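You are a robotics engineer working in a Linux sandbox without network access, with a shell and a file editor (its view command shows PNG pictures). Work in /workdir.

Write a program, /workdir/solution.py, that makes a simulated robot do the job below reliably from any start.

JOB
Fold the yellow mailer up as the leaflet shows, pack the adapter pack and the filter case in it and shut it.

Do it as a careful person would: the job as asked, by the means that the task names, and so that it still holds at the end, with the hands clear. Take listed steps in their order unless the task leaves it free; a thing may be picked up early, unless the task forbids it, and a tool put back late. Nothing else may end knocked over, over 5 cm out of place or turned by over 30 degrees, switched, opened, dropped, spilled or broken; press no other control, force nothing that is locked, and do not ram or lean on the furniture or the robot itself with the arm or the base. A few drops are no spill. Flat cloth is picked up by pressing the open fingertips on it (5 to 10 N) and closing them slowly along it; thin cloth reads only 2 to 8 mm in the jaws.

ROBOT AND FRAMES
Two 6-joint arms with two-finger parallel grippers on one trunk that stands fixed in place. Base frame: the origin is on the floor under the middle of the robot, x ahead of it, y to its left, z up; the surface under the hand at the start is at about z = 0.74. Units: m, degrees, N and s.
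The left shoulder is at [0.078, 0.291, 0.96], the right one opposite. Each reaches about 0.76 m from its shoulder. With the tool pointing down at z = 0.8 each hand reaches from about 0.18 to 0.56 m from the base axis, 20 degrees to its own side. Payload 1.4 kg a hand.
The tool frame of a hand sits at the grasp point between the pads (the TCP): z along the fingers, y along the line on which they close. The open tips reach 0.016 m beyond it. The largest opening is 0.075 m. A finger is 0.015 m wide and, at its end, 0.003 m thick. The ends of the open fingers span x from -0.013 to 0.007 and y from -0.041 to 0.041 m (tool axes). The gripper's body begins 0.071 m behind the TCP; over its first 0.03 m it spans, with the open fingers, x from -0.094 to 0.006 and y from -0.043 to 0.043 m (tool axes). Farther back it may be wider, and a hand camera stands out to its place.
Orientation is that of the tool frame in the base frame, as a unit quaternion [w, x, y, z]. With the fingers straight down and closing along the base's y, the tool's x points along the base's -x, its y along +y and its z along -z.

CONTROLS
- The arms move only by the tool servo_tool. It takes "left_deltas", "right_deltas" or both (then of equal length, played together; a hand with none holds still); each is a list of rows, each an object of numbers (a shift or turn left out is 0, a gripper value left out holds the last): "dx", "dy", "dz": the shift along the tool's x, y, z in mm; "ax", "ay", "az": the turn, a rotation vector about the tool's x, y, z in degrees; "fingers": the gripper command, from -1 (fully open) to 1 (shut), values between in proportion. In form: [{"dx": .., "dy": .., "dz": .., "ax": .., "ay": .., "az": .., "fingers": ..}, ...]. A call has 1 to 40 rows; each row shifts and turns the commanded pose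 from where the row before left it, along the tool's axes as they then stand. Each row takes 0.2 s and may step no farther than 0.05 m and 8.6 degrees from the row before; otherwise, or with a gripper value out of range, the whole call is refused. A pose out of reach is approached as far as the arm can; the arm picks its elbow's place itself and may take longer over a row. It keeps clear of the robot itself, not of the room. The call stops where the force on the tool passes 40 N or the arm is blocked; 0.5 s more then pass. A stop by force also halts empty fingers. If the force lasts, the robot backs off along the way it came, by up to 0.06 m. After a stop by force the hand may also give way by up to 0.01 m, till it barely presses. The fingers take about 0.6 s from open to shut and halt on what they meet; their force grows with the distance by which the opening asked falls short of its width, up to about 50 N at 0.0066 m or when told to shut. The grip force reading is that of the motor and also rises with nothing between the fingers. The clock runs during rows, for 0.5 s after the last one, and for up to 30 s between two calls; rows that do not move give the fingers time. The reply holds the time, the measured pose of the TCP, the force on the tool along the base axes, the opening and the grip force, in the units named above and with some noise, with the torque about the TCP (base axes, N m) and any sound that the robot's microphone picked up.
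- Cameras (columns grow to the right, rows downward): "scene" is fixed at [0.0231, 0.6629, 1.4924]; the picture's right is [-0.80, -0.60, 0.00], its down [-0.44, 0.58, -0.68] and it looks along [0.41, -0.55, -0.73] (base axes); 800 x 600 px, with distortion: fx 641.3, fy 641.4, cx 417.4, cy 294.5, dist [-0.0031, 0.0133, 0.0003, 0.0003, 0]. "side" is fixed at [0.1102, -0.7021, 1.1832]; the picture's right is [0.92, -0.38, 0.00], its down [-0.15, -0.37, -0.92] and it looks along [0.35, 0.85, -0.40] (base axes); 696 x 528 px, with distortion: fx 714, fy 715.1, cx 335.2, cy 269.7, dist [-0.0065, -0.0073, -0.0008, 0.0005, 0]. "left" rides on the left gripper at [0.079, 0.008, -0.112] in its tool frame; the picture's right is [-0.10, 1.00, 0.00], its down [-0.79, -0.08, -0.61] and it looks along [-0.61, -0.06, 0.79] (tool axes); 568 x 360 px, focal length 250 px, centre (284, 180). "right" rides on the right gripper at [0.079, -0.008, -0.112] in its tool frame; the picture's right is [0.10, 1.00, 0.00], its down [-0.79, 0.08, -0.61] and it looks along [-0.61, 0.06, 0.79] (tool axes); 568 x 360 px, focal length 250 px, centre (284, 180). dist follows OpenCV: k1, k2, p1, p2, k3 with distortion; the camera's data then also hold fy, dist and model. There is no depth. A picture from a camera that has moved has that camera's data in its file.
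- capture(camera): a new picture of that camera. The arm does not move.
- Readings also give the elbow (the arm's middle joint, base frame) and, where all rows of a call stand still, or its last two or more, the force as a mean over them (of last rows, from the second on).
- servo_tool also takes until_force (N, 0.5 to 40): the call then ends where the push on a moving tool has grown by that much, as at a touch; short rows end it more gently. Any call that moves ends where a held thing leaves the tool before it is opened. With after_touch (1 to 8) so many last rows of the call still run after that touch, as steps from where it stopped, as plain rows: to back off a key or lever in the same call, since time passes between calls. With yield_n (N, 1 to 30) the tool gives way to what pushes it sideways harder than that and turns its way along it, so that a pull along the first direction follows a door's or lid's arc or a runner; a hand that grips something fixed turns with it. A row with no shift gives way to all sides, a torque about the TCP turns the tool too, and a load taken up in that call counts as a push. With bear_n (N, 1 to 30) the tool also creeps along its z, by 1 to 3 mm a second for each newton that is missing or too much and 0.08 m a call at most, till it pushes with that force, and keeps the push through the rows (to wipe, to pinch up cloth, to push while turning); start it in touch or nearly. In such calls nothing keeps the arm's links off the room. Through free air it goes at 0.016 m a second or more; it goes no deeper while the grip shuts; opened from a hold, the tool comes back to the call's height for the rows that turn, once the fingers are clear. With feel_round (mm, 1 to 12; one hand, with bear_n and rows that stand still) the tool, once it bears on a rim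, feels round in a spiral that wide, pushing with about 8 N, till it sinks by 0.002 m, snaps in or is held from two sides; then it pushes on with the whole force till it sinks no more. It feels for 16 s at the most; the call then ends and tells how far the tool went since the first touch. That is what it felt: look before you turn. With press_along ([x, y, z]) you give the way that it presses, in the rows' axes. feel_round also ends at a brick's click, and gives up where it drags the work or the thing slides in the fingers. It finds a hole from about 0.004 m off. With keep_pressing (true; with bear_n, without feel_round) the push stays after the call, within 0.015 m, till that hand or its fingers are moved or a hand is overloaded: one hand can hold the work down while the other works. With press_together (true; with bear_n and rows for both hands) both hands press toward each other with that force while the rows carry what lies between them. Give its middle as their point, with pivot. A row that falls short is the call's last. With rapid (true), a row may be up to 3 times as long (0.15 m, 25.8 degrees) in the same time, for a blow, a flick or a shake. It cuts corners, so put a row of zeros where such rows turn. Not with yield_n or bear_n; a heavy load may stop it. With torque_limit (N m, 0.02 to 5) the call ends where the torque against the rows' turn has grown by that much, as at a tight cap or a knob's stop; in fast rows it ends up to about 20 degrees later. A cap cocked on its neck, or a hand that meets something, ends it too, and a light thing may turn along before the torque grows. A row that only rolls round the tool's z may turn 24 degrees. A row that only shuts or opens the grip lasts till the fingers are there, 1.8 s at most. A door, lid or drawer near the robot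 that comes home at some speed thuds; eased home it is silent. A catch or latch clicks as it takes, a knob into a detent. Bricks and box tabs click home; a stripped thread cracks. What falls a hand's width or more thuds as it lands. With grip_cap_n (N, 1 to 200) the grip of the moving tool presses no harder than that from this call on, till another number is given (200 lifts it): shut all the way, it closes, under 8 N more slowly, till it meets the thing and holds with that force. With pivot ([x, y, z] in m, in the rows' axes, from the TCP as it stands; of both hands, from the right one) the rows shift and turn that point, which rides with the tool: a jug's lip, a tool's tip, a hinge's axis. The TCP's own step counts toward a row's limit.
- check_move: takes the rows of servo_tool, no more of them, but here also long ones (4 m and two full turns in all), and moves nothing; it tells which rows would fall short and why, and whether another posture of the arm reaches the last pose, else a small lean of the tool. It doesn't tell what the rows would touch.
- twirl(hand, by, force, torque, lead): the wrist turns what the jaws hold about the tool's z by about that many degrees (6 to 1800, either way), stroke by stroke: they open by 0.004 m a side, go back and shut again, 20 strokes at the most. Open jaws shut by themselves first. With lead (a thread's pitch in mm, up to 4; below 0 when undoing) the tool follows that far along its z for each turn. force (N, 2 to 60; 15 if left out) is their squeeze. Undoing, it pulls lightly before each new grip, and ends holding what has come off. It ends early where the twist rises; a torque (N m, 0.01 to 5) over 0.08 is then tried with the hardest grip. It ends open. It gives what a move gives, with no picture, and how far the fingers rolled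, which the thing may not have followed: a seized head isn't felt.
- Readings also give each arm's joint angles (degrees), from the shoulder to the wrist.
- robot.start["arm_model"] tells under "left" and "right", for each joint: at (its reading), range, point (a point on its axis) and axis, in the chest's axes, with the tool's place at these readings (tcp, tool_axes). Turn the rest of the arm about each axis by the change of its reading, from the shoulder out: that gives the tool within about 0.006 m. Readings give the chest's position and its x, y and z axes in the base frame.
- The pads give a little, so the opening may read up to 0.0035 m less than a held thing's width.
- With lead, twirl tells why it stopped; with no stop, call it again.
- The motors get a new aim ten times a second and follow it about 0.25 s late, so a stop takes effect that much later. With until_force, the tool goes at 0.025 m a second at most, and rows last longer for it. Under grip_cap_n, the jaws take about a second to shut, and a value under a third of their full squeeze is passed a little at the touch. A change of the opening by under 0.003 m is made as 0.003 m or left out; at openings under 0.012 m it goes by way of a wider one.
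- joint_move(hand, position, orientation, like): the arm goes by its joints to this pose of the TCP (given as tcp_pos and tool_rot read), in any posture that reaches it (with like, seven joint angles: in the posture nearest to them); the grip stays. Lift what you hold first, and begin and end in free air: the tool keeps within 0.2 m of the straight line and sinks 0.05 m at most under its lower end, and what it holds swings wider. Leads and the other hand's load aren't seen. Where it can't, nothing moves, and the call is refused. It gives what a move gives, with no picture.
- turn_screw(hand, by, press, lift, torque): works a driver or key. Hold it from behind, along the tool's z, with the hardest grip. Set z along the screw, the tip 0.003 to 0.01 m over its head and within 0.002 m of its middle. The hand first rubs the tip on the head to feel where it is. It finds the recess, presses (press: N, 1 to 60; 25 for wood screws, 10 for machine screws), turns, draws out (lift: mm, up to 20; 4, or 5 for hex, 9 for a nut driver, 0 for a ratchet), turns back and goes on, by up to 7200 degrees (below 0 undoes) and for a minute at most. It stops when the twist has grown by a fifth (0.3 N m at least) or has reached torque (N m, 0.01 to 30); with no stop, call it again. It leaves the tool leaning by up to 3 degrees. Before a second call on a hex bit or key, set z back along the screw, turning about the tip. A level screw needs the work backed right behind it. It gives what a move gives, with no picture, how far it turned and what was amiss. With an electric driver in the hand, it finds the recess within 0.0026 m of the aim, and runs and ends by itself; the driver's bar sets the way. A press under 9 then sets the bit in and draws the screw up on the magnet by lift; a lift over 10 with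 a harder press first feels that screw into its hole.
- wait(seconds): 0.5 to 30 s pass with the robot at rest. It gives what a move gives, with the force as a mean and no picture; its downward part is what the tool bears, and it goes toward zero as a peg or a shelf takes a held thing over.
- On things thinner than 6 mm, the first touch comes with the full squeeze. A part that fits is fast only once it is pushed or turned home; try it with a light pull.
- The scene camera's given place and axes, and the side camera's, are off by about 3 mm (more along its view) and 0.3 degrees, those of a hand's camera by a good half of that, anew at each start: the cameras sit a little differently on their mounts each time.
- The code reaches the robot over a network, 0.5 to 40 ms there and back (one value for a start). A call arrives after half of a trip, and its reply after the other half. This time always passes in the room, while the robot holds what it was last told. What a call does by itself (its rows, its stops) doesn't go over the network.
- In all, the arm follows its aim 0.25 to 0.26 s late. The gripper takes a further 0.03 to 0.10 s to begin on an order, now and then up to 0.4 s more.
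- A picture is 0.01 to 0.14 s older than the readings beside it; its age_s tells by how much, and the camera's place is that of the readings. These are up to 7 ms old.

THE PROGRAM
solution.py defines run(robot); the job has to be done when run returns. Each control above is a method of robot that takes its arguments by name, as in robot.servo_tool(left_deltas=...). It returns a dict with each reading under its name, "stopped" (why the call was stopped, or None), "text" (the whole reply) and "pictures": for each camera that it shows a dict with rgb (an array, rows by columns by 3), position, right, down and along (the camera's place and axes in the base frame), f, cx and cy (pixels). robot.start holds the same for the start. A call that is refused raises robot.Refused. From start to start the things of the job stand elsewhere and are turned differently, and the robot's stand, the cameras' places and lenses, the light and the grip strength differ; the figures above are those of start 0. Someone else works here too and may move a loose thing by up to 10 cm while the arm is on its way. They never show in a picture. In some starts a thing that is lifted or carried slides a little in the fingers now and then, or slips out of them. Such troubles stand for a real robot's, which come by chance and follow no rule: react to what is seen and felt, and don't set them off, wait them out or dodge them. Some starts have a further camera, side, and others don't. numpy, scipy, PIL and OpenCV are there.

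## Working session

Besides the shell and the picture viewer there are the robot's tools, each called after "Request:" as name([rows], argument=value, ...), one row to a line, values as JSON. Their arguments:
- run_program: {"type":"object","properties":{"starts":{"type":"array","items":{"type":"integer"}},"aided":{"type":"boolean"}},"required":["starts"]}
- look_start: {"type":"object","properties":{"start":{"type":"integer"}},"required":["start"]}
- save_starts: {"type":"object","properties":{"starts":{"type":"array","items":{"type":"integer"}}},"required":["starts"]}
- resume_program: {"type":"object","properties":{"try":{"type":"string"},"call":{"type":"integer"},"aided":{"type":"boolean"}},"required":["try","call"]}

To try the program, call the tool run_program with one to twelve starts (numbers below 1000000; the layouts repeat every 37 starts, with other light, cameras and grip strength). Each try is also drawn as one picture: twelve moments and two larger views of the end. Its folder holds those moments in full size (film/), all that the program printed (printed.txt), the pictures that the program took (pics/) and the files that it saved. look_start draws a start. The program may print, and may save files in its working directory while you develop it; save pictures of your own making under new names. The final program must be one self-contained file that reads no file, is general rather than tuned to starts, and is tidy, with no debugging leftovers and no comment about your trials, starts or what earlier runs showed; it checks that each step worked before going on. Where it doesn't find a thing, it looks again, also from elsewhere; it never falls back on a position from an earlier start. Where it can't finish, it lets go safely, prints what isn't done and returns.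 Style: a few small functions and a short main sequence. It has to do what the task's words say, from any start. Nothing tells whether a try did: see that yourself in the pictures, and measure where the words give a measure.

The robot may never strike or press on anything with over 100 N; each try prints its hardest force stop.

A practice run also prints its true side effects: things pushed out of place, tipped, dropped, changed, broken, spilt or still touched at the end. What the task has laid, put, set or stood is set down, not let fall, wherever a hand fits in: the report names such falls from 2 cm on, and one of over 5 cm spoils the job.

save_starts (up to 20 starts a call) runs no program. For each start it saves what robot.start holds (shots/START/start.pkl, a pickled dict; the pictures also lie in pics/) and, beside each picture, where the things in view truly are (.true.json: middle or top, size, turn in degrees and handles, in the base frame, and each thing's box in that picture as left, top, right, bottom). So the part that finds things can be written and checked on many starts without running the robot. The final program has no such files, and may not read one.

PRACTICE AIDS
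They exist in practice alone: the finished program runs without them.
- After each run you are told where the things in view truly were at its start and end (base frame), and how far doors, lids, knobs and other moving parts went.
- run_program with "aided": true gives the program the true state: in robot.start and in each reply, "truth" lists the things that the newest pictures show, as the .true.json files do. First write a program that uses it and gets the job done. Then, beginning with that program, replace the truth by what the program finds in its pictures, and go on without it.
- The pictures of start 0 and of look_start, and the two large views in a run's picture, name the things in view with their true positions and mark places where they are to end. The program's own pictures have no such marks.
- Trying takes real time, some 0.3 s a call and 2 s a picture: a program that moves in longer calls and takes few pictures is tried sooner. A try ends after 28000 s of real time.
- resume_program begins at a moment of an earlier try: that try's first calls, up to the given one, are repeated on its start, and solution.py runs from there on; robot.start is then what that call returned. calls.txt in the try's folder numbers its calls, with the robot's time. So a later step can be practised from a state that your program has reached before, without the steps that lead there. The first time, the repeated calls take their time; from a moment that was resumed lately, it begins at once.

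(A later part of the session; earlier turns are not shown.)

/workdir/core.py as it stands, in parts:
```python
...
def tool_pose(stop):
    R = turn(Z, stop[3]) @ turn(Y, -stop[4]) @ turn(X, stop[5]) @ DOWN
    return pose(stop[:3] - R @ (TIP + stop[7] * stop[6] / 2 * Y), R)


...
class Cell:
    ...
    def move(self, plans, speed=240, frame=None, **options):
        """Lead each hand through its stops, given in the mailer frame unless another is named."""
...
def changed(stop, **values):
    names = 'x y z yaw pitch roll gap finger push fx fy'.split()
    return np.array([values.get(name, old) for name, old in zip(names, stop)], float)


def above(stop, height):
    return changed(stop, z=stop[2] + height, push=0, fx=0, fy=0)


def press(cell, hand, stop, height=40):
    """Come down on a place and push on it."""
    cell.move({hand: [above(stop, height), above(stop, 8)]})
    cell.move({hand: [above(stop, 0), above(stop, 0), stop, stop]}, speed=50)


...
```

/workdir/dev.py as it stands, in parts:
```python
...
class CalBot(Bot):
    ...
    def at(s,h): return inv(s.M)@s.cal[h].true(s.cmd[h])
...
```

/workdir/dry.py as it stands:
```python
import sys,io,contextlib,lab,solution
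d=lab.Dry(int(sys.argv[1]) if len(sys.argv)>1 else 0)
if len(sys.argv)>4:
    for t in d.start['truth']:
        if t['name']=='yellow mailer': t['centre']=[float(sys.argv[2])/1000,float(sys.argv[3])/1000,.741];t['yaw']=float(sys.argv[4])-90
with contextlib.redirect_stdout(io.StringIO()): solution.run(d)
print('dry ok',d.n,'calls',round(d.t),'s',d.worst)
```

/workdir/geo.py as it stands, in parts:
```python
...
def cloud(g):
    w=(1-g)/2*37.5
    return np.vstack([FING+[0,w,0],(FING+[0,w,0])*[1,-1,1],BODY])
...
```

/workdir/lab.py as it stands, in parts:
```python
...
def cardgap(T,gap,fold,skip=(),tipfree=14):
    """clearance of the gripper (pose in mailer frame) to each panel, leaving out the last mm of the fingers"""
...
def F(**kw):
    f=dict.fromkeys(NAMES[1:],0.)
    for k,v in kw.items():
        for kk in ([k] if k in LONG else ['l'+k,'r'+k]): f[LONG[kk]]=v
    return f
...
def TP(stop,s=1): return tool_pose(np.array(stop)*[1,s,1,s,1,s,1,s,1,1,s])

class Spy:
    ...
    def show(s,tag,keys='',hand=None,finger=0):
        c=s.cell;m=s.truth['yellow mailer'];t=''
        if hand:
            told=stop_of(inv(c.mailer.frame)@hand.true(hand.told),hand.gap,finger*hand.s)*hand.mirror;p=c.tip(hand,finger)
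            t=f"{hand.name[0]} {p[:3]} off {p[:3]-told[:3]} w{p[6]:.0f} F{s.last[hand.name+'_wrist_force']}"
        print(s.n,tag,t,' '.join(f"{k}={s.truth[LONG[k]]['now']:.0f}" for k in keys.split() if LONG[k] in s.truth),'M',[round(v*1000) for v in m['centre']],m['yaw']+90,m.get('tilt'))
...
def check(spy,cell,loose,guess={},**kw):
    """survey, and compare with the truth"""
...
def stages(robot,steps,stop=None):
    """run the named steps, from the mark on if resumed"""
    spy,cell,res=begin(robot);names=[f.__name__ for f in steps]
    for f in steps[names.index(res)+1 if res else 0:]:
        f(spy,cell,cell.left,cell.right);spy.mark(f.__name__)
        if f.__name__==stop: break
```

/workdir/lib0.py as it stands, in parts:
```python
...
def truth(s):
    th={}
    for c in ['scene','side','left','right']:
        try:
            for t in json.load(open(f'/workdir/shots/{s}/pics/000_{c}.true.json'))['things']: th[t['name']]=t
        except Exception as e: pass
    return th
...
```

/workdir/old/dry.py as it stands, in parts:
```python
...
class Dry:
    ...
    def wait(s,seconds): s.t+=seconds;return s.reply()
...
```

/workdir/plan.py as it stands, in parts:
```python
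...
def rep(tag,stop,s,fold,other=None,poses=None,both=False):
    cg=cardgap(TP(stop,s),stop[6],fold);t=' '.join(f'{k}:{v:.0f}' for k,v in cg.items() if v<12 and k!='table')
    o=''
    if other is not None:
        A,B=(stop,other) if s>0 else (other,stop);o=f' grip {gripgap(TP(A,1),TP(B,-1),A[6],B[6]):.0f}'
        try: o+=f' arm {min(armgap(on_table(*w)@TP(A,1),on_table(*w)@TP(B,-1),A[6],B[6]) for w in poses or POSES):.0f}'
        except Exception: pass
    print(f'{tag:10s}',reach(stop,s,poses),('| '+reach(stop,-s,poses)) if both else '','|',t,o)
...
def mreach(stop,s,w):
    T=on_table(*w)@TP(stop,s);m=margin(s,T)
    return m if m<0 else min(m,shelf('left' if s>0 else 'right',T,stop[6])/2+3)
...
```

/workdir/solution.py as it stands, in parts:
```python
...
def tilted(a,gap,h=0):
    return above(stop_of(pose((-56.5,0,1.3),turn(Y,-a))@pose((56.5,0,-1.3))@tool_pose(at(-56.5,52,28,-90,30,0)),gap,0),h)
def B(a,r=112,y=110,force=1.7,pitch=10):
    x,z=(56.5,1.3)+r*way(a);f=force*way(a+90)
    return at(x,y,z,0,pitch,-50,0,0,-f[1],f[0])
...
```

View /workdir/start0/pics/000_scene.png

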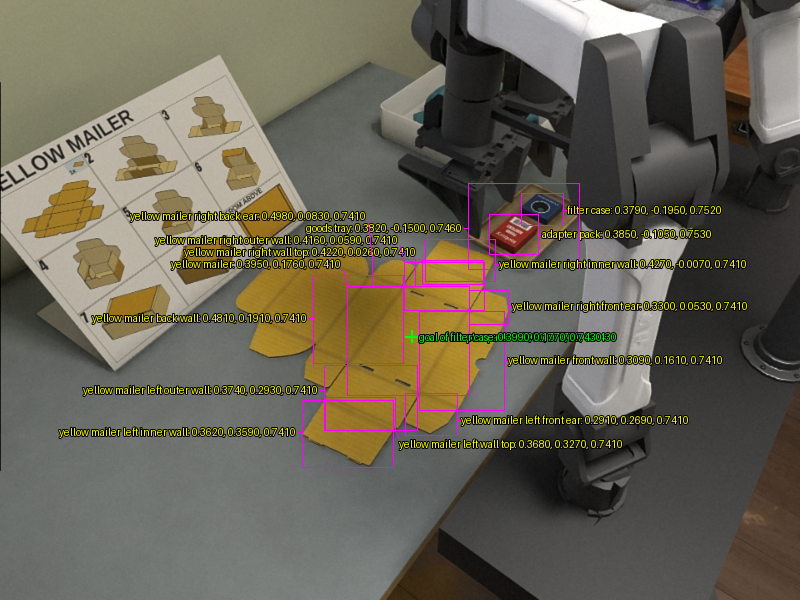

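```bash
cd /workdir; ls v runs runs/042_start0 | head -120; cat runs/042_start0/printed.txt; cat tab.py; python tab.py
```

```text
runs:
003_start0
004_start0
005_start34
006_start34
007_start34
008_start34
009_start34
010_start34
011_start34
012_start34
013_start34
014_start34
015_start34
016_start34
017_start34
018_start34
019_start34
020_start34
021_start34
022_start34
023_start34
024_start34
025_start34
026_start34
027_start34
028_start34
029_start34
030_start0
031_start0
032_start0
033_start0
034_start0
035_start0
036_start0
037_start0
038_start0
039_start0
040_start0
041_start0
042_start0

runs/042_start0:
calls.txt
film
film.png
pic065.pkl
pic066.pkl
pics
printed.txt
solution.py

v:
a.png
b.png
c.png
r2.png
r26.png
r7.png
top0.png
top1.png
resumed at front 41
43 tilt r [-72.2  53.2 130.5] off [-2.4  1.2 -3.9] w2 F[2.5, 2.0, -1.5] fw=48 bw=0 M [388, 176, 833] 10.0 13
{'name': 'yellow mailer left lid wing', 'centre': [0.537, 0.302, 0.793], 'handles': [[0.545, 0.325, 0.79]], 'moves': 'turns', 'axis': [0.96, 0.17, -0.23], 'pivot': [0.539, 0.28, 0.794], 'now': 0.1, 'shut_open': [90.0, 0.0]}
44 under l [167.7 108.4  10.5] off [-0.3  0.4 -1.5] w0 F[6.1, 3.9, -3.0] fw=48 bw=-0 llw=0 M [388, 176, 833] 10.0 13
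45 let go l [168.1 108.4  10.3] off [ 0.1  0.4 -1.7] w0 F[3.6, 1.7, -0.9] fw=85 bw=1 llw=2 M [395, 173, 748] 9.0 5
48 hold r [-33.2  72.7   0.9] off [ 13.  -23.1  21.5] w0 F[1.6, -1.5, 20.2] fw=85 bw=6 llw=10 M [396, 172, 741] 8.0 0
49 35 l [146.9 110.4  64.1] off [ 0.7  1.9 -3.7] w0 F[-1.7, -0.9, -0.8] fw=85 bw=0 lid=-0 llw=14 M [396, 172, 741] 8.0 0
50 65 l [ 99.9 109.4 101.7] off [-0.3  0.5 -2.1] w0 F[6.8, 3.0, -2.0] fw=85 bw=0 lid=-0 llw=14 M [396, 172, 741] 8.0 0
51 95 l [ 42.8 109.2 112.2] off [ 0.3 -0.4 -0.3] w0 F[2.8, 3.0, 0.0] fw=85 bw=0 lid=-0 llw=14 M [396, 172, 741] 8.0 0
53 back l [152.1 109.4  58.8] off [ 0.4  0.9 -0.9] w0 F[-8.2, -3.6, 1.1] fw=85 bw=0 lid=-0 llw=14 M [396, 172, 741] 8.0 0
MARK back1 call 53 t=102.6
56 hold r [-11.6 147.1   0.1] off [ 13.  -17.7  17.1] w0 F[2.1, -1.0, 22.0] fw=85 bw=0 llw=14 M [396, 173, 741] 8.0 0
57 75 l [ 81.  108.5 108.7] off [-0.5 -0.6 -1.3] w0 F[5.3, 2.6, -1.7] fw=85 bw=0 lid=-0 llw=14 row=-0 M [396, 173, 741] 8.0 0
58 110 l [ 13.8 109.2 105.3] off [-0.3 -0.7 -0.3] w0 F[4.9, 2.0, -1.0] fw=85 bw=0 lid=-0 llw=14 row=-0 M [396, 173, 741] 8.0 0
59 126 l [10.4 56.9 55.9] off [0.3 0.9 0.1] w0 F[-3.2, -1.8, 1.6] fw=85 bw=0 lid=-0 llw=14 row=-0 M [396, 173, 741] 8.0 0
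60 143 l [-11.8  59.3  36.2] off [ 0.5 -0.6  1.4] w0 F[0.2, 0.4, 1.2] fw=85 bw=0 lid=-0 lbe=0 M [396, 173, 741] 8.0 0
61 held l [-12.2  59.6  35.9] off [ 0.1 -0.4  1.1] w0 F[-0.1, 0.2, 0.1] fw=85 bw=0 lid=-0 lbe=0 M [396, 173, 741] 8.0 0
66 survey 0.40 [397.2 166.7   8.1] [396. 173.   8.] fw=84/85 lfe=-4/-6 rfe=-5/-6 bw=87/0 lbe=1/0 rbe=-0/1 lid=-1/-0 llw=6/14 rlw=-3/0 tf=0/-0
MARK back2 call 66 t=135.4
import json,glob,pickle,numpy as np
names=set()
for s in range(37):
    th={}
    for c in ['scene','side','left','right']:
        try:
            for t in json.load(open(f'shots/{s}/pics/000_{c}.true.json'))['things']: th[t['name']]=t
        except Exception as e: pass
    d=pickle.load(open(f'shots/{s}/start.pkl','rb'))
    m=th['yellow mailer'];i=th['yellow mailer inside']
    names|=set(th)
    g=[(k[:4],v['centre'][:2],v['yaw']) for k,v in th.items() if 'mailer' not in k and 'size' in v]
    print(s,m['centre'],m['yaw'],len(d['pictures']),g, np.round(d['pictures']['scene']['position'],2), set([tuple(m['size'])]) if m['size']!=[0.176, 0.113, 0.003] else '')
print(names)
0 [0.395, 0.176, 0.741] -80.0 4 [('adap', [0.385, -0.105], -3.0), ('filt', [0.379, -0.195], -3.0), ('good', [0.382, -0.15], -3.0)] [0.02 0.66 1.49] 
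1 [0.32, 0.228, 0.741] -113.0 4 [('adap', [0.388, -0.13], -173.0), ('filt', [0.376, -0.041], -173.0)] [0.04 0.65 1.48] 
2 [0.417, 0.047, 0.741] -94.0 4 [('adap', [0.597, -0.298], 158.0), ('filt', [0.631, -0.215], 158.0)] [ 0.37 -0.78  1.53] 
3 [0.515, 0.279, 0.741] -90.0 4 [('adap', [0.462, -0.115], 92.0), ('filt', [0.552, -0.112], 92.0), ('good', [0.507, -0.113], 92.0)] [ 0.54 -0.78  1.48] 
4 [0.317, 0.136, 0.741] -151.0 4 [('adap', [0.286, -0.217], 14.0), ('filt', [0.308, -0.305], 14.0), ('good', [0.297, -0.261], 14.0)] [-0.13  0.84  1.65] 
5 [0.488, 0.282, 0.741] -80.0 4 [('adap', [0.527, -0.118], 108.0), ('filt', [0.612, -0.089], 108.0)] [-0.15  0.61  1.9 ] 
6 [0.401, 0.219, 0.741] -87.0 4 [('adap', [0.326, -0.053], 76.0), ('filt', [0.414, -0.075], 76.0)] [0.   0.72 1.45] 
7 [0.469, 0.296, 0.741] -105.0 4 [('adap', [0.456, -0.083], -72.0), ('filt', [0.371, -0.111], -72.0), ('wash', [0.675, -0.328], 180.0)] [0.5  0.76 1.57] 
8 [0.346, 0.073, 0.741] -89.0 4 [('adap', [0.252, -0.227], 44.0), ('filt', [0.314, -0.291], 44.0), ('good', [0.283, -0.259], 44.0)] [ 0.36 -1.01  1.67] 
9 [0.389, 0.179, 0.741] -98.0 4 [('adap', [0.305, -0.13], 93.0), ('filt', [0.394, -0.126], 93.0)] [-0.01  0.66  1.44] 
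10 [0.406, 0.107, 0.741] -61.0 4 [('adap', [0.429, -0.177], -106.0), ('filt', [0.343, -0.152], -106.0), ('good', [0.386, -0.164], -106.0)] [-0.02  0.74  1.35] 
11 [0.353, 0.088, 0.741] -95.0 4 [('adap', [0.471, -0.262], 155.0), ('filt', [0.509, -0.18], 155.0), ('good', [0.49, -0.221], 155.0)] [0.38 0.63 1.46] 
12 [0.411, 0.013, 0.741] -83.0 4 [('adap', [0.29, -0.295], 73.0), ('filt', [0.376, -0.321], 73.0), ('good', [0.333, -0.308], 73.0)] [0.55 0.81 1.35] 
13 [0.33, 0.175, 0.741] -123.0 4 [('adap', [0.526, -0.135], -90.0), ('filt', [0.436, -0.135], -90.0)] [0.32 0.62 1.61] 
14 [0.306, 0.061, 0.741] -64.0 4 [('adap', [0.251, -0.255], 80.0), ('filt', [0.34, -0.271], 80.0), ('good', [0.295, -0.263], 80.0)] [0.81 0.37 1.6 ] 
15 [0.417, 0.052, 0.741] -146.0 4 [('adap', [0.485, -0.379], -107.0), ('filt', [0.399, -0.352], -107.0), ('good', [0.442, -0.366], -107.0)] [ 0.48 -1.09  1.8 ] 
16 [0.337, 0.166, 0.741] -92.0 4 [('adap', [0.298, -0.19], 34.0), ('filt', [0.349, -0.264], 34.0), ('good', [0.323, -0.227], 34.0)] [0.08 0.67 1.5 ] 
17 [0.366, 0.257, 0.741] -103.0 4 [('adap', [0.347, -0.202], 171.0), ('filt', [0.362, -0.113], 171.0)] [-0.    0.73  1.39] 
18 [0.438, 0.139, 0.741] -117.0 4 [('adap', [0.598, -0.159], -113.0), ('filt', [0.515, -0.124], -113.0)] [ 0.24 -0.57  1.62] 
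19 [0.453, 0.165, 0.741] -54.0 4 [('adap', [0.422, -0.238], -129.0), ('filt', [0.352, -0.181], -129.0)] [ 0.2  -0.56  1.7 ] 
20 [0.402, 0.088, 0.741] -115.0 4 [('adap', [0.421, -0.221], -84.0), ('filt', [0.331, -0.23], -84.0)] [0.05 0.62 1.39] 
21 [0.411, 0.141, 0.741] -121.0 4 [('adap', [0.388, -0.247], 0.0), ('filt', [0.389, -0.337], 0.0), ('good', [0.388, -0.292], 0.0), ('wash', [0.625, -0.528], 180.0)] [-0.43 -0.77  2.22] 
22 [0.467, 0.064, 0.741] -21.0 4 [('adap', [0.551, -0.239], -69.0), ('filt', [0.466, -0.271], -69.0), ('good', [0.508, -0.255], -69.0)] [0.91 0.58 1.55] 
23 [0.416, 0.181, 0.741] -84.0 4 [('adap', [0.428, -0.169], 6.0), ('filt', [0.437, -0.258], 6.0)] [ 0.2  -0.5   1.67] 
24 [0.452, 0.284, 0.741] -98.0 4 [('adap', [0.433, -0.116], -163.0), ('filt', [0.407, -0.03], -163.0)] [ 0.15 -0.43  1.67] 
25 [0.4, 0.303, 0.741] 140.0 4 [('adap', [0.432, -0.092], -56.0), ('filt', [0.358, -0.142], -56.0)] [-0.04  1.02  1.53] 
26 [0.467, 0.241, 0.741] -67.0 4 [('adap', [0.483, -0.104], -85.0), ('filt', [0.394, -0.112], -85.0)] [0.46 0.66 1.73] 
27 [0.364, 0.107, 0.741] -107.0 4 [('adap', [0.314, -0.3], -177.0), ('filt', [0.31, -0.21], -177.0), ('good', [0.312, -0.255], -177.0)] [-0.26  0.73  1.69] 
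28 [0.341, 0.097, 0.741] -92.0 4 [('adap', [0.437, -0.265], 117.0), ('filt', [0.517, -0.224], 117.0)] [0.47 0.68 1.42] 
29 [0.458, 0.245, 0.741] -18.0 4 [('adap', [0.519, -0.089], 100.0), ('filt', [0.608, -0.074], 100.0)] [0.03 0.96 1.77] 
30 [0.437, 0.189, 0.741] -118.0 4 [('adap', [0.453, -0.196], -171.0), ('filt', [0.438, -0.108], -171.0)] [0.09 0.61 1.48] 
31 [0.318, 0.261, 0.741] -56.0 4 [('adap', [0.538, -0.079], -115.0), ('filt', [0.456, -0.041], -115.0)] [0.   1.02 1.71] 
32 [0.444, 0.1, 0.741] -109.0 4 [('adap', [0.443, -0.251], 126.0), ('filt', [0.516, -0.199], 126.0), ('good', [0.479, -0.225], 126.0)] [ 0.33 -0.67  1.63] 
33 [0.301, 0.151, 0.741] -19.0 4 [('adap', [0.285, -0.273], 26.0), ('filt', [0.325, -0.353], 26.0)] [ 0.61 -0.82  1.39] 
34 [0.371, 0.017, 0.741] -87.0 4 [('adap', [0.537, -0.299], -126.0), ('filt', [0.463, -0.247], -126.0)] [ 0.21 -0.7   1.61] 
35 [0.454, 0.049, 0.741] -121.0 4 [('adap', [0.544, -0.286], 86.0), ('filt', [0.634, -0.292], 86.0)] [0.54 0.67 1.58] 
36 [0.461, 0.185, 0.741] -36.0 4 [('adap', [0.42, -0.226], 169.0), ('filt', [0.438, -0.137], 169.0)] [ 0.54 -0.79  1.45] 
{'yellow mailer left wall top', 'washing basket', 'yellow mailer left lid wing', 'yellow mailer right lid wing', 'yellow mailer right inner wall', 'yellow mailer right back ear', 'yellow mailer front wall', 'yellow mailer lid', 'yellow mailer', 'yellow mailer inside', 'adapter pack', 'goods tray', 'filter case', 'yellow mailer left inner wall', 'yellow mailer right outer wall', 'teal t-shirt', 'yellow mailer back wall', 'yellow mailer right front ear', 'yellow mailer left back ear', 'yellow mailer right wall top', 'yellow mailer left front ear', 'yellow mailer left outer wall', 'yellow mailer tuck flap'}
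```

```bash
cd /workdir; cat geo.py; cat > p7.py <<'E'
from plan import *
for g in (0,75):
    P=cloud(g)
    print('gap',g)
    for d in (2,10,20,30,40,50,60,70,80,90,100,110,120,130,150,170):
        Q=P[np.abs(16-P[:,2]-d)<3]
        if len(Q): print(d,Q[:,0].min().round(),Q[:,0].max().round(),Q[:,1].min().round(),Q[:,1].max().round())
poses=[(395,176,10),(380,270,0),(405,200,0),(360,100,0),(380,150,0)]
for pitch in (0,10,20):
  for a,r in ((4,182),(30,182),(60,182),(90,182),(105,182)):
    x,z=(56.5,1.3)+r*way(a)
    rep(f'{pitch} {a}',at(x,55,z,0,pitch,-50),1,F(fw=85,bw=a+8 if a<60 else a+2),at(-30,72,CARD,-100,40,0),poses)
E
python p7.py
```

```text
import numpy as np
from kin import *
from scipy.spatial.distance import cdist
PZ=[16,0,-16,-32,-48,-51,-71];PX=[-1,-13,-27,-45,-80,-95,-95];PT=[1.8,3.5,8,15,22,25,25]
def finger(step=7):
    P=[]
    for z in np.r_[16:-16:-4,-16:-72:-5]:
        x0=np.interp(-z,-np.array(PZ),PX);t=np.interp(-z,-np.array(PZ),PT)
        for x in np.linspace(x0,7,max(2,int((7-x0)/step)+1)): P+=[(x,0,z),(x,t,z)]
    return np.array(P)
FING=finger()
def boxpts(lo,hi,step=12):
    g=[np.linspace(a,b,max(2,int((b-a)/step)+1)) for a,b in zip(lo,hi)];P=np.stack(np.meshgrid(*g),-1).reshape(-1,3)
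    return P[((P==lo)|(P==hi)).any(1)]
a=np.linspace(0,2*np.pi,12,endpoint=False)
BODY=np.vstack([boxpts((-94,-43,-87),(6,43,-71)),boxpts((-92,-17,-110),(-70,17,-87)),[(-44+29*np.cos(t),29*np.sin(t),z) for t in a for z in range(-100,-190,-15)],
  boxpts((-15,-6,-124),(60,6,-114)),apply(pose((79,0,-115),turn(Y,-38)),boxpts((-14,-24,-14),(14,24,14)))])
def cloud(g):
    w=(1-g)/2*37.5
    return np.vstack([FING+[0,w,0],(FING+[0,w,0])*[1,-1,1],BODY])
def ggap(TL,TR,gl,gr): return cdist(apply(TL,cloud(gl)),apply(TR,cloud(gr))).min()
def low(T,g): 
    P=apply(T,cloud(g));return P[P[:,2].argmin()]
gap 0
2 -4.0 7.0 -2.0 2.0
10 -10.0 7.0 -3.0 3.0
20 -16.0 7.0 -5.0 5.0
30 -27.0 7.0 -8.0 8.0
40 -38.0 7.0 -12.0 12.0
50 -54.0 7.0 -17.0 17.0
60 -76.0 7.0 -21.0 21.0
70 -95.0 7.0 -25.0 25.0
80 -95.0 7.0 -25.0 25.0
110 81.0 81.0 -24.0 24.0
120 70.0 90.0 -24.0 24.0
130 -73.0 79.0 -29.0 29.0
150 77.0 77.0 -24.0 24.0
gap 75
2 -4.0 7.0 -40.0 40.0
10 -10.0 7.0 -41.0 41.0
20 -16.0 7.0 -42.0 42.0
30 -27.0 7.0 -46.0 46.0
40 -38.0 7.0 -50.0 50.0
50 -54.0 7.0 -54.0 54.0
60 -76.0 7.0 -59.0 59.0
70 -95.0 7.0 -62.0 62.0
80 -95.0 7.0 -62.0 62.0
110 81.0 81.0 -24.0 24.0
120 70.0 90.0 -24.0 24.0
130 -73.0 79.0 -29.0 29.0
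150 77.0 77.0 -24.0 24.0
0 4        far far far far far  | lid:10 tf:1  grip inf
0 30       far far far far far  | tf:1  grip inf
0 60       9(J4) far far 16(J4) far  | tf:-8  grip inf
0 90       24(J4) -9(J4) 2(J4) 29(J4) 16(J4)  | tf:1  grip inf arm 124
0 105      30(J4) -1(J4) 10(J4) 35(J4) 23(J4)  | tf:3  grip inf arm 114
10 4       far far far far far  | lid:6 tf:1  grip inf
10 30      far far far 16(J3) far  | tf:1  grip inf
10 60      28(J4) far far 33(J4) 19(J4)  | tf:-11  grip inf
10 90      37(J4) 2(J4) 15(J4) 38(J5) 29(J4)  | tf:-1  grip inf arm 124
10 105     38(J5) 8(J4) 21(J4) 38(J5) 34(J4)  | tf:2  grip inf arm 114
20 4       21(J3) far far 32(J3) far  | lid:2 tf:-1 llw:9  grip inf
20 30      38(J3) far far 38(J5) 22(J3)  | tf:1  grip inf
20 60      37(J5) 4(J4) 19(J4) 38(J5) 36(J5)  | tf:-13  grip inf arm 164
20 90      37(J5) 13(J4) 29(J4) 38(J5) 36(J5)  | tf:-4  grip inf arm 124
20 105     37(J5) 16(J4) 33(J4) 38(J5) 36(J5)  | tf:0  grip inf arm 113
```

```bash
cd /workdir; python - <<'E'
s=open('solution.py').read()
i=s.index('def B(a')
s=s[:i]+'''def B(a,r=108,y=66,force=1.8,pitch=10):
    x,z=(56.5,1.3)+r*way(a);f=force*way(a+90)
    return at(x,y,z,0,pitch,-58,0,0,-f[1],f[0])
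def back1(spy,cell,L,R):
    g=tilted(5,40);u=at(164,66,12,0,10,-58)
    cell.move({R:[changed(above(g,70),y=90),above(g,40),g],L:[at(100,200,120,0,10,-50),changed(u,y=155,z=40)]})
    cell.move({R:[tilted(5,0)]*4+[tilted(30,0,125)]},grip_cap_n=25);spy.show('tilt','fw bw',R);print(spy.truth.get('left lid wing'))
    cell.move({L:[changed(u,y=145),u]},speed=80);spy.show('under','fw bw llw',L)
    cell.move({R:[tilted(10,0,15),tilted(8,0),tilted(8,40),tilted(8,40),tilted(8,40,50)]});spy.show('let go','fw bw llw',L)
    hold=at(-30,72,CARD,-100,40,0,0,0,18)
    cell.move({R:[changed(hold,z=85,y=120,x=-45,push=0)]})
    press(cell,R,hold,60);spy.show('hold','fw bw llw',R)
    for aa in ((10,20,35),(50,65),(80,95)):
        cell.move({L:[B(a) for a in aa]},speed=100);spy.show(aa[-1],'fw bw lid llw',L)
    cell.reply=spy.wait(seconds=4)
    cell.move({L:[B(a) for a in (80,60,40,30)]},speed=160);spy.show('back','fw bw lid llw',L)
def back2(spy,cell,L,R):
    hold=at(-30,72,CARD,-100,40,0,0,0,18);flap=at(-10,146,CARD,-75,30,-10,0,0,20)
    cell.move({R:[above(hold,0),above(hold,10),above(flap,15)]})
    press(cell,R,flap,10);spy.show('hold','fw bw llw',R)
    for aa in ((45,60,75),(90,110),(125,),(135,146)):
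        cell.move({L:[B(a) for a in aa]},speed=120);spy.show(aa[-1],'fw bw lid llw row lbe',L)
    cell.reply=spy.wait(seconds=15);spy.show('held','fw bw lid lbe',L)
    cell.move({L:[B(130),B(115),B(100),B(75),B(70,108,170),at(0,200,150,0,10,-50)]},speed=160)
    cell.move({R:[above(flap,0),above(flap,100)]})
    check(spy,cell,'fw fe bw be lid lw tf',dict(bw=85,llw=15))
def run(robot): stages(robot,[cal,caught,front,back1,back2])
'''
open('solution.py','w').write(s)
E
python dry.py 0
```

```text
dry ok 44 calls 100 s [24.8 44.2 56.9  2.7 15.1]!! 1 cal 6 grip,arm,shelf,limL,limR [  inf 139.8 172.    2.7  15.1] rows [0 0 0 0 0] [19. 16. 92. 72. 90. 19.]
!! 20 back1 38 grip,arm,shelf,limL,limR [  inf 206.7  83.7   3.5  56.2] rows [0 9 0 9 4] [-24.  87.  22.  85.  32. -27.] [ 52.  46.  88.  21.  71. -45.]
!! 21 back1 39 grip,arm,shelf,limL,limR [  inf 183.5 121.7   3.5  66.8] rows [0 9 8 0 2] [ 61.  22. 106.  11.  91. -48.]
```

Request:
resume_program(try="runs/039_start0", call=41, aided=true)

```text
start 0: the program crashed; ended at 77 s after 0 calls; force stops 0; side effects: none; picture: runs/043_start0/film.png
truly, at the start (base frame, m): yellow mailer middle [0.395, 0.176, 0.741], turned -80.0 degrees; adapter pack middle [0.385, -0.105, 0.753], turned -3.0 degrees; yellow mailer inside top [0.399, 0.177, 0.743], turned -80.0 degrees; filter case middle [0.379, -0.195, 0.752], turned -3.0 degrees; goods tray middle [0.382, -0.15, 0.746], turned -3.0 degrees; yellow mailer right inner wall middle [0.427, -0.007, 0.741], turned to 0.0 degrees (shut 90.0, open 0.0); yellow mailer right front ear middle [0.33, 0.053, 0.741], turned to -0.0 degrees (shut 90.0, open 0.0); yellow mailer right wall top middle [0.422, 0.026, 0.741], turned to 0.0 degrees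 (shut 90.0, open 0.0); yellow mailer right outer wall middle [0.416, 0.059, 0.741], turned to -0.0 degrees (shut 90.0, open 0.0); yellow mailer front wall middle [0.309, 0.161, 0.741], turned to 0.0 degrees (shut 90.0, open 0.0); yellow mailer left front ear middle [0.291, 0.269, 0.741], turned to -0.0 degrees (shut 90.0, open 0.0); yellow mailer left outer wall middle [0.374, 0.293, 0.741], turned to -0.0 degrees (shut 90.0, open 0.0); yellow mailer right back ear middle [0.498, 0.083, 0.741], turned to 0.0 degrees (shut 90.0, open 0.0); yellow mailer back wall middle [0.481, 0.191, 0.741], turned to -0.0 degrees (shut 90.0, open 0.0); yellow mailer left wall top middle [0.368, 0.327, 0.741], turned to 0.0 degrees (shut 90.0, open 0.0); yellow mailer left inner wall middle [0.362, 0.359, 0.741], turned to 0.0 degrees (shut 90.0, open 0.0)
truly, at the end (base frame, m): yellow mailer middle [0.396, 0.177, 0.741], turned -80.0 degrees; adapter pack middle [0.385, -0.105, 0.753], turned -3.0 degrees; yellow mailer inside top [0.4, 0.178, 0.743], turned -80.0 degrees; filter case middle [0.379, -0.195, 0.752], turned -3.0 degrees; yellow mailer right front ear middle [0.354, 0.059, 0.77], turned to -5.6 degrees (shut 90.0, open 0.0); yellow mailer left front ear middle [0.317, 0.275, 0.77], turned to -5.6 degrees (shut 90.0, open 0.0); yellow mailer right wall top middle [0.422, 0.027, 0.742], turned to -0.0 degrees (shut 90.0, open 0.0); yellow mailer right outer wall middle [0.416, 0.06, 0.742], turned to 0.0 degrees (shut 90.0, open 0.0); yellow mailer left wall top middle [0.37, 0.328, 0.742], turned to -0.0 degrees (shut 90.0, open 0.0); yellow mailer left outer wall middle [0.376, 0.295, 0.742], turned to 0.0 degrees (shut 90.0, open 0.0); yellow mailer right inner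 wall middle [0.428, -0.006, 0.742], turned to -0.0 degrees (shut 90.0, open 0.0); yellow mailer left inner wall middle [0.365, 0.361, 0.742], turned to -0.0 degrees (shut 90.0, open 0.0); yellow mailer front wall middle [0.338, 0.167, 0.772], turned to 85.0 degrees (shut 90.0, open 0.0); yellow mailer right back ear middle [0.499, 0.084, 0.742], turned to 0.0 degrees (shut 90.0, open 0.0); yellow mailer left back ear middle [0.462, 0.3, 0.742], turned to 0.0 degrees (shut 90.0, open 0.0); goods tray middle [0.382, -0.15, 0.746], turned -3.0 degrees
truly, parts that move: yellow mailer right inner wall turns from 90 (shut) to 0 (open) degrees: 0 at the start, 0 to 0 on the way, -0 at the end; yellow mailer right front ear turns from 90 (shut) to 0 (open) degrees: -0 at the start, -5.6 to -0 on the way, -5.6 at the end; yellow mailer right wall top turns from 90 (shut) to 0 (open) degrees: 0 at the start, 0 to 0 on the way, -0 at the end; yellow mailer right outer wall turns from 90 (shut) to 0 (open) degrees: -0 at the start, -0 to -0 on the way, 0 at the end; yellow mailer front wall turns from 90 (shut) to 0 (open) degrees: 0 at the start, 0 to 85 on the way, 85 at the end; yellow mailer left front ear turns from 90 (shut) to 0 (open) degrees: -0 at the start, -5.6 to -0 on the way, -5.6 at the end; yellow mailer left outer wall turns from 90 (shut) to 0 (open) degrees: -0 at the start, -0 to -0 on the way, 0 at the end; yellow mailer right back ear turns from 90 (shut) to 0 (open) degrees: 0 at the start, 0 to 0 on the way, 0 at the end
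resumed at front 41
Traceback (most recent call last):
  File "solution.py", line 59, in run
    def run(robot): stages(robot,[cal,caught,front,back1,back2])
                    ~~~~~~^^^^^^^^^^^^^^^^^^^^^^^^^^^^^^^^^^^^^^
  File "/workdir/lab.py", line 159, in stages
    f(spy,cell,cell.left,cell.right);spy.mark(f.__name__)
    ~^^^^^^^^^^^^^^^^^^^^^^^^^^^^^^^
  File "solution.py", line 38, in back1
    cell.move({R:[changed(above(g,70),y=90),above(g,40),g],L:[at(100,200,120,0,10,-50),changed(u,y=155,z=40)]})
    ~~~~~~~~~^^^^^^^^^^^^^^^^^^^^^^^^^^^^^^^^^^^^^^^^^^^^^^^^^^^^^^^^^^^^^^^^^^^^^^^^^^^^^^^^^^^^^^^^^^^^^^^^^^
  File "/workdir/core.py", line 401, in move
    paths = {hand: hand.path(frame, stops, speed) for hand, stops in plans.items()}
                   ~~~~~~~~~^^^^^^^^^^^^^^^^^^^^^
  File "/workdir/core.py", line 366, in path
    orders = [self.order(frame, stop) for stop in line]
              ~~~~~~~~~~^^^^^^^^^^^^^
  File "/workdir/core.py", line 350, in order
    q = joints(self.s, inv(self.foot) @ frame @ tool_pose(stop))
  File "/workdir/core.py", line 297, in joints
    raise Failed('a place is out of reach')
core.Failed: a place is out of reach
```

```bash
cd /workdir; sed -i 's/u=at(164,66,12,0,10,-58)/u=at(156,66,12,0,18,-56)/; s/changed(u,y=155,z=40)/changed(u,y=142,z=40)/; s/changed(u,y=145),u/changed(u,y=138),u/; s/def B(a,r=108,y=66,force=1.8,pitch=10)/def B(a,r=100,y=66,force=1.9)/; s/return at(x,y,z,0,pitch,-58,/return at(x,y,z,0,np.interp(a,[30,90],[18,5]),-56,/; s/B(70,108,170)/B(70,100,170)/' solution.py; python dry.py 0
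```

```text
dry ok 44 calls 100 s [24.8 44.2 59.1  2.7 15.1]!! 1 cal 6 grip,arm,shelf,limL,limR [  inf 139.8 172.    2.7  15.1] rows [0 0 0 0 0] [19. 16. 92. 72. 90. 19.]
```

Request:
resume_program(try="runs/039_start0", call=41, aided=true)

```text
start 0: the program ran to its end; ended at 135 s after 25 calls; force stops 0; side effects: none; picture: runs/044_start0/film.png
truly, at the start (base frame, m): yellow mailer middle [0.395, 0.176, 0.741], turned -80.0 degrees; adapter pack middle [0.385, -0.105, 0.753], turned -3.0 degrees; yellow mailer inside top [0.399, 0.177, 0.743], turned -80.0 degrees; filter case middle [0.379, -0.195, 0.752], turned -3.0 degrees; goods tray middle [0.382, -0.15, 0.746], turned -3.0 degrees; yellow mailer right inner wall middle [0.427, -0.007, 0.741], turned to 0.0 degrees (shut 90.0, open 0.0); yellow mailer right front ear middle [0.33, 0.053, 0.741], turned to -0.0 degrees (shut 90.0, open 0.0); yellow mailer right wall top middle [0.422, 0.026, 0.741], turned to 0.0 degrees (shut 90.0, open 0.0); yellow mailer right outer wall middle [0.416, 0.059, 0.741], turned to -0.0 degrees (shut 90.0, open 0.0); yellow mailer front wall middle [0.309, 0.161, 0.741], turned to 0.0 degrees (shut 90.0, open 0.0); yellow mailer left front ear middle [0.291, 0.269, 0.741], turned to -0.0 degrees (shut 90.0, open 0.0); yellow mailer left outer wall middle [0.374, 0.293, 0.741], turned to -0.0 degrees (shut 90.0, open 0.0); yellow mailer right back ear middle [0.498, 0.083, 0.741], turned to 0.0 degrees (shut 90.0, open 0.0); yellow mailer back wall middle [0.481, 0.191, 0.741], turned to -0.0 degrees (shut 90.0, open 0.0); yellow mailer left wall top middle [0.368, 0.327, 0.741], turned to 0.0 degrees (shut 90.0, open 0.0); yellow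 mailer left inner wall middle [0.362, 0.359, 0.741], turned to 0.0 degrees (shut 90.0, open 0.0)
truly, at the end (base frame, m): yellow mailer middle [0.341, 0.157, 0.742], turned -62.0 degrees; adapter pack middle [0.385, -0.111, 0.753], turned -4.0 degrees; yellow mailer inside top [0.345, 0.159, 0.743], turned -62.0 degrees; filter case middle [0.379, -0.201, 0.752], turned -4.0 degrees; yellow mailer left lid wing middle [0.409, 0.304, 0.833], turned to 18.9 degrees (shut 90.0, open 0.0); yellow mailer right front ear middle [0.338, 0.031, 0.77], turned to -6.6 degrees (shut 90.0, open 0.0); yellow mailer left back ear middle [0.357, 0.29, 0.763], turned to -1.5 degrees (shut 90.0, open 0.0); yellow mailer left wall top middle [0.27, 0.292, 0.745], turned to -0.9 degrees (shut 90.0, open 0.0); yellow mailer left inner wall middle [0.254, 0.321, 0.746], turned to -1.2 degrees (shut 90.0, open 0.0); yellow mailer left outer wall middle [0.286, 0.262, 0.743], turned to 3.6 degrees (shut 90.0, open 0.0); yellow mailer left front ear middle [0.235, 0.225, 0.77], turned to -5.2 degrees (shut 90.0, open 0.0); yellow mailer right outer wall middle [0.397, 0.052, 0.742], turned to -0.0 degrees (shut 90.0, open 0.0); yellow mailer front wall middle [0.289, 0.129, 0.772], turned to 84.2 degrees (shut 90.0, open 0.0); yellow mailer right wall top middle [0.413, 0.022, 0.742], turned to 1.3 degrees (shut 90.0, open 0.0); yellow mailer right inner wall middle [0.429, -0.008, 0.743], turned to 0.4 degrees (shut 90.0, open 0.0); yellow mailer right back ear middle [0.46, 0.096, 0.763], turned to -0.8 degrees (shut 90.0, open 0.0)
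truly, parts that move: yellow mailer right inner wall turns from 90 (shut) to 0 (open) degrees: 0 at the start, 0 to 1.3 on the way, 0.4 at the end; yellow mailer right front ear turns from 90 (shut) to 0 (open) degrees: -0 at the start, -9.2 to -0 on the way, -6.6 at the end; yellow mailer right wall top turns from 90 (shut) to 0 (open) degrees: 0 at the start, 0 to 1.4 on the way, 1.3 at the end; yellow mailer right outer wall turns from 90 (shut) to 0 (open) degrees: -0 at the start, -0.1 to 7.6 on the way, -0 at the end; yellow mailer front wall turns from 90 (shut) to 0 (open) degrees: 0 at the start, 0 to 97.5 on the way, 84.2 at the end; yellow mailer left front ear turns from 90 (shut) to 0 (open) degrees: -0 at the start, -6.1 to -0 on the way, -5.2 at the end; yellow mailer left outer wall turns from 90 (shut) to 0 (open) degrees: -0 at the start, -0 to 19.2 on the way, 3.6 at the end; yellow mailer right back ear turns from 90 (shut) to 0 (open) degrees: 0 at the start, -1.8 to 4.6 on the way, -0.8 at the end
resumed at front 41
43 tilt r [-71.9  53.3 145.6] off [-2.   1.3 -3.8] w2 F[1.6, 2.3, -4.2] fw=48 bw=-0 M [388, 176, 848] 10.0 13
{'name': 'yellow mailer left lid wing', 'centre': [0.536, 0.303, 0.807], 'handles': [[0.544, 0.326, 0.805]], 'moves': 'turns', 'axis': [0.96, 0.17, -0.23], 'pivot': [0.538, 0.28, 0.808], 'now': 0.0, 'shut_open': [90.0, 0.0]}
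44 under l [157.6  68.3   9.1] off [ 1.6  2.3 -2.9] w0 F[5.1, 4.9, -2.7] fw=50 bw=-0 llw=0 M [395, 163, 849] 7.0 10
45 let go l [156.5  67.5   9.5] off [ 0.5  1.5 -2.5] w0 F[1.5, 1.2, -1.9] fw=85 bw=-0 llw=2 M [395, 169, 767] 8.0 12
48 hold r [-32.2  72.3   2.5] off [ 13.9 -23.4  23.1] w0 F[-0.7, -2.9, 21.4] fw=85 bw=12 llw=13 M [397, 171, 750] 7.0 6
49 35 l [142.2  69.5  52.7] off [ 5.9  5.2 -8.5] w0 F[3.7, 3.7, -7.6] fw=98 bw=14 lid=5 llw=42 M [394, 172, 754] 9.0 8
50 65 l [106.9  73.3  81.8] off [ 11.9   8.5 -11.3] w0 F[8.0, 7.9, -3.8] fw=88 bw=44 lid=4 llw=39 M [392, 173, 751] 10.0 6
51 95 l [50.9 72.4 92.6] off [ 7.3  6.7 -7.9] w0 F[4.0, 4.9, -2.3] fw=85 bw=92 lid=4 llw=20 M [393, 173, 742] 10.0 0
53 back l [144.4  64.7  56.9] off [3.  0.4 2.9] w0 F[-6.0, 0.4, 4.2] fw=85 bw=47 lid=2 llw=32 M [394, 172, 741] 9.0 0
MARK back1 call 53 t=103.0
56 hold r [-11.7 147.7   0.6] off [ 12.9 -17.1  17.6] w0 F[1.2, -0.2, 20.8] fw=85 bw=47 llw=26 M [392, 169, 742] 9.0 0
57 75 l [80.3 66.  96.2] off [ 2.   0.9 -2.4] w0 F[0.9, 0.0, -0.4] fw=85 bw=75 lid=2 llw=24 row=2 lbe=-3 M [392, 169, 745] 9.0 2
58 110 l [32.6 69.4 92.6] off [14.4  3.2 -1.6] w0 F[7.1, 7.2, 2.4] fw=85 bw=93 lid=-0 llw=19 row=0 lbe=-4 M [379, 166, 742] 13.0 0
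59 125 l [ 4.9 66.9 81.5] off [9.4 0.3 0. ] w0 F[5.9, 4.1, -2.3] fw=85 bw=96 lid=-1 llw=19 row=-0 lbe=-5 M [362, 163, 742] 20.0 0
60 146 l [-21.   66.5  56.7] off [ 8.  -0.6  1.8] w0 F[2.3, 1.0, 1.3] fw=85 bw=94 lid=-3 llw=19 row=-0 lbe=-5 M [343, 157, 741] 27.0 0
61 held l [-21.7  66.6  56.5] off [ 7.3 -0.5  1.7] w0 F[2.3, 1.0, 1.6] fw=85 bw=93 lid=-3 lbe=-4 M [342, 157, 741] 28.0 0
66 survey 0.08 [387.7 172.8  11.9] [341. 157.  28.] fw=78/84 lfe=-6/-5 rfe=-5/-7 bw=91/48 lbe=0/-2 rbe=5/-1 lid=-9/1 llw=6/19 rlw=0/-11 tf=0/-0
MARK back2 call 66 t=134.9
```

View /workdir/runs/044_start0/film.png

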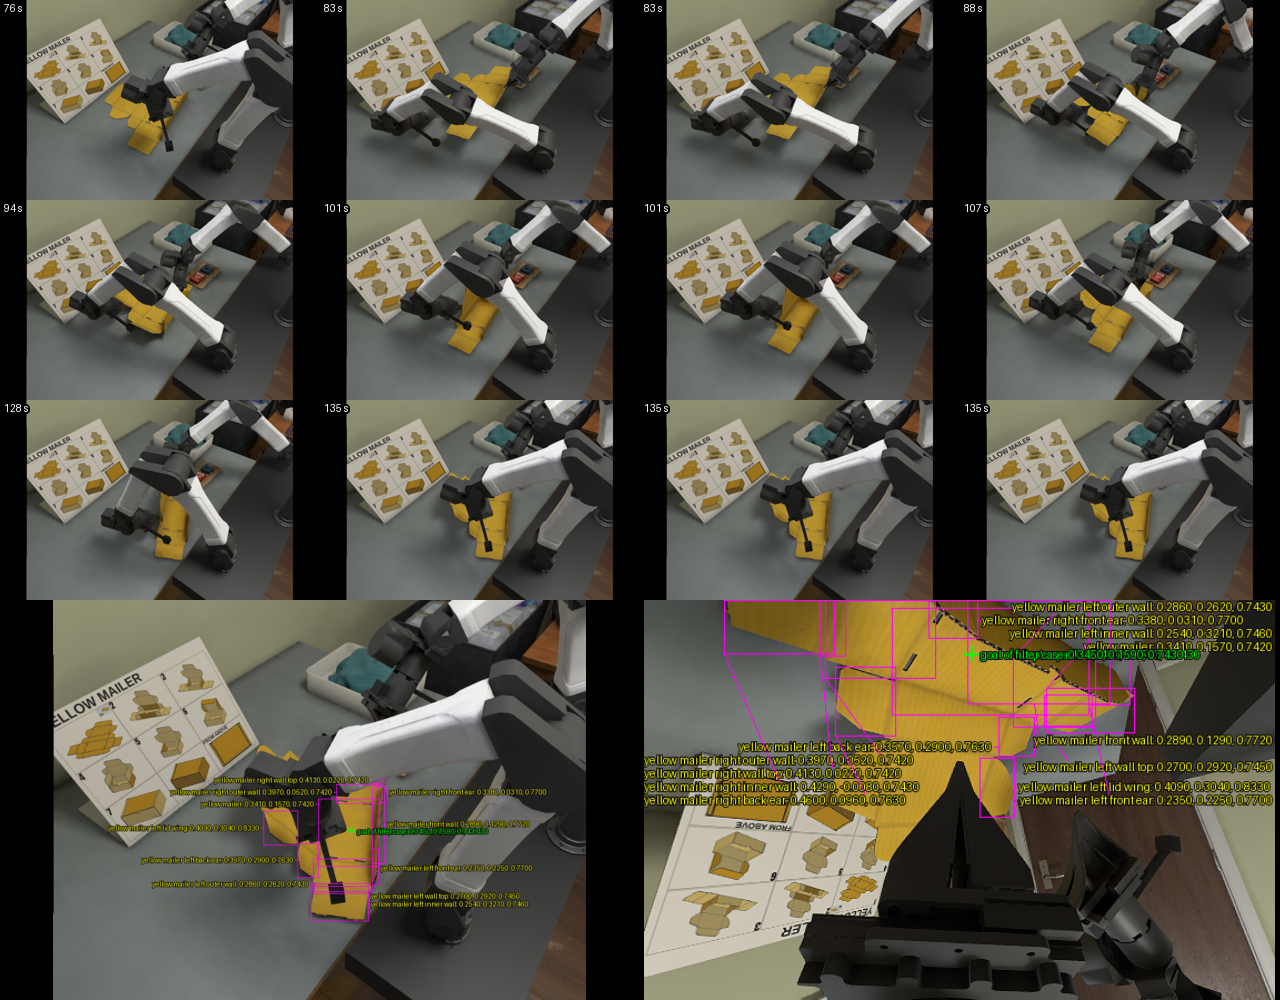

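```bash
cd /workdir; cat > p8.py <<'E'
from plan import *
# tuck side edge contact: flank touches (r=183,y=72.7) about 14 mm from the tip
def stop(a,o,r=183,d=14):
    x,z=(56.5,1.3)+r*way(a);R=tool_pose(at(0,0,0,*o))[:3,:3]
    n=np.array([np.sin(np.radians(a)),0,-np.cos(np.radians(a))])
    return at(*(np.array([x,72.7,z])+d*R[:,2]+n*(4+5*n[0])),*o)
for psi in (10,25,40):
  poses=[(380,270,psi),(405,200,psi),(380,100,psi)]
  for a in (7,30,60,90,105):
    out=[]
    for o in itertools.product(range(-60,41,10),range(-10,41,10),range(-60,-19,10)):
        st=stop(a,o);m=[mreach(st,1,w) for w in poses]
        if min(m)<3: continue
        g=cardgap(TP(st),0,F(fw=85,bw=a),skip=('tf',),tipfree=20);k=min(g,key=g.get)
        if g[k]>3: out.append((min(min(m),15)+min(g[k],12),o,k,round(g[k]),np.round(m).astype(int).tolist()))
    out.sort(key=lambda t:-t[0]);print(psi,a,len(out),[t[1:] for t in out[:4]])
E
time python p8.py
```

```text
10 7 52 [((0, 20, -30), 'lid', 7, [20, 17, 48]), ((0, 20, -20), 'lid', 6, [30, 22, 46]), ((10, 20, -20), 'lid', 6, [40, 34, 52]), ((10, 20, -50), 'lid', 6, [25, 32, 45])]
10 30 119 [((-10, 20, -20), 'lid', 10, [26, 18, 44]), ((0, 20, -20), 'lid', 10, [38, 32, 50]), ((0, 20, -40), 'lid', 10, [20, 25, 51]), ((0, 20, -30), 'lid', 10, [32, 30, 54])]
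10 60 159 [((-50, 40, -20), 'lid', 13, [16, 26, 45]), ((-40, 30, -20), 'lid', 14, [18, 24, 40]), ((-40, 40, -20), 'lid', 12, [31, 40, 52]), ((-30, 30, -20), 'lid', 14, [30, 35, 48])]
10 90 197 [((-50, 30, -20), 'lid', 18, [16, 24, 38]), ((-50, 40, -20), 'lid', 17, [22, 33, 49]), ((-40, 20, -20), 'lid', 19, [16, 21, 32]), ((-40, 30, -20), 'lid', 18, [25, 33, 46])]
10 105 218 [((-50, 20, -20), 'lid', 20, [16, 21, 32]), ((-50, 30, -20), 'lid', 19, [21, 29, 43]), ((-50, 40, -20), 'lid', 18, [25, 38, 50]), ((-40, 20, -20), 'lid', 20, [21, 27, 38])]
25 7 101 [((0, 10, -20), 'lid', 8, [26, 27, 52]), ((0, 10, -30), 'lid', 8, [24, 30, 60]), ((0, 10, -40), 'lid', 8, [18, 31, 53]), ((10, 10, -20), 'lid', 7, [38, 38, 58])]
25 30 170 [((-10, 10, -20), 'lid', 12, [19, 23, 40]), ((0, 10, -20), 'lid', 11, [29, 32, 46]), ((0, 10, -30), 'lid', 11, [30, 36, 53]), ((0, 10, -40), 'lid', 11, [28, 40, 53])]
25 60 203 [((-60, 40, -20), 'lid', 13, [21, 32, 48]), ((-50, 30, -20), 'lid', 15, [23, 31, 46]), ((-50, 40, -30), 'lid', 14, [15, 29, 43]), ((-50, 40, -20), 'lid', 13, [35, 45, 53])]
25 90 238 [((-60, 30, -20), 'lid', 19, [20, 29, 43]), ((-60, 40, -20), 'lid', 18, [26, 39, 51]), ((-50, 20, -20), 'lid', 20, [20, 26, 36]), ((-50, 30, -30), 'lid', 18, [16, 26, 43])]
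25 105 262 [((-60, 20, -20), 'lid', 21, [20, 26, 36]), ((-60, 30, -20), 'lid', 19, [25, 35, 48]), ((-60, 40, -30), 'lid', 18, [15, 30, 43]), ((-60, 40, -20), 'lid', 18, [30, 44, 50])]
40 7 153 [((-10, 0, -20), 'lid', 10, [15, 26, 46]), ((-20, 10, -40), 'lid', 10, [18, 36, 49]), ((0, 0, -20), 'lid', 9, [28, 35, 52]), ((0, 0, -30), 'lid', 9, [33, 43, 61])]
40 30 225 [((-30, 10, -20), 'lid', 12, [22, 28, 43]), ((-20, 10, -40), 'lid', 13, [19, 33, 49]), ((-20, 10, -30), 'lid', 13, [26, 35, 53]), ((-20, 10, -20), 'lid', 12, [30, 35, 49])]
40 60 248 [((-60, 20, -20), 'lid', 17, [17, 24, 37]), ((-60, 30, -20), 'lid', 15, [28, 37, 51]), ((-60, 40, -30), 'lid', 14, [20, 35, 43]), ((-60, 40, -20), 'lid', 13, [38, 48, 54])]
40 90 275 [((-60, 10, -20), 'lid', 21, [15, 19, 28]), ((-60, 20, -20), 'lid', 20, [24, 30, 41]), ((-60, 30, -30), 'lid', 19, [20, 32, 49]), ((-60, 30, -20), 'lid', 19, [33, 42, 53])]
40 105 298 [((-60, 10, -20), 'lid', 22, [21, 25, 34]), ((-60, 20, -30), 'lid', 20, [20, 29, 43]), ((-60, 20, -20), 'lid', 21, [29, 36, 45]), ((-60, 30, -30), 'lid', 19, [26, 39, 52])]
real	0m19.832s
user	0m19.400s
sys	0m0.396s
```

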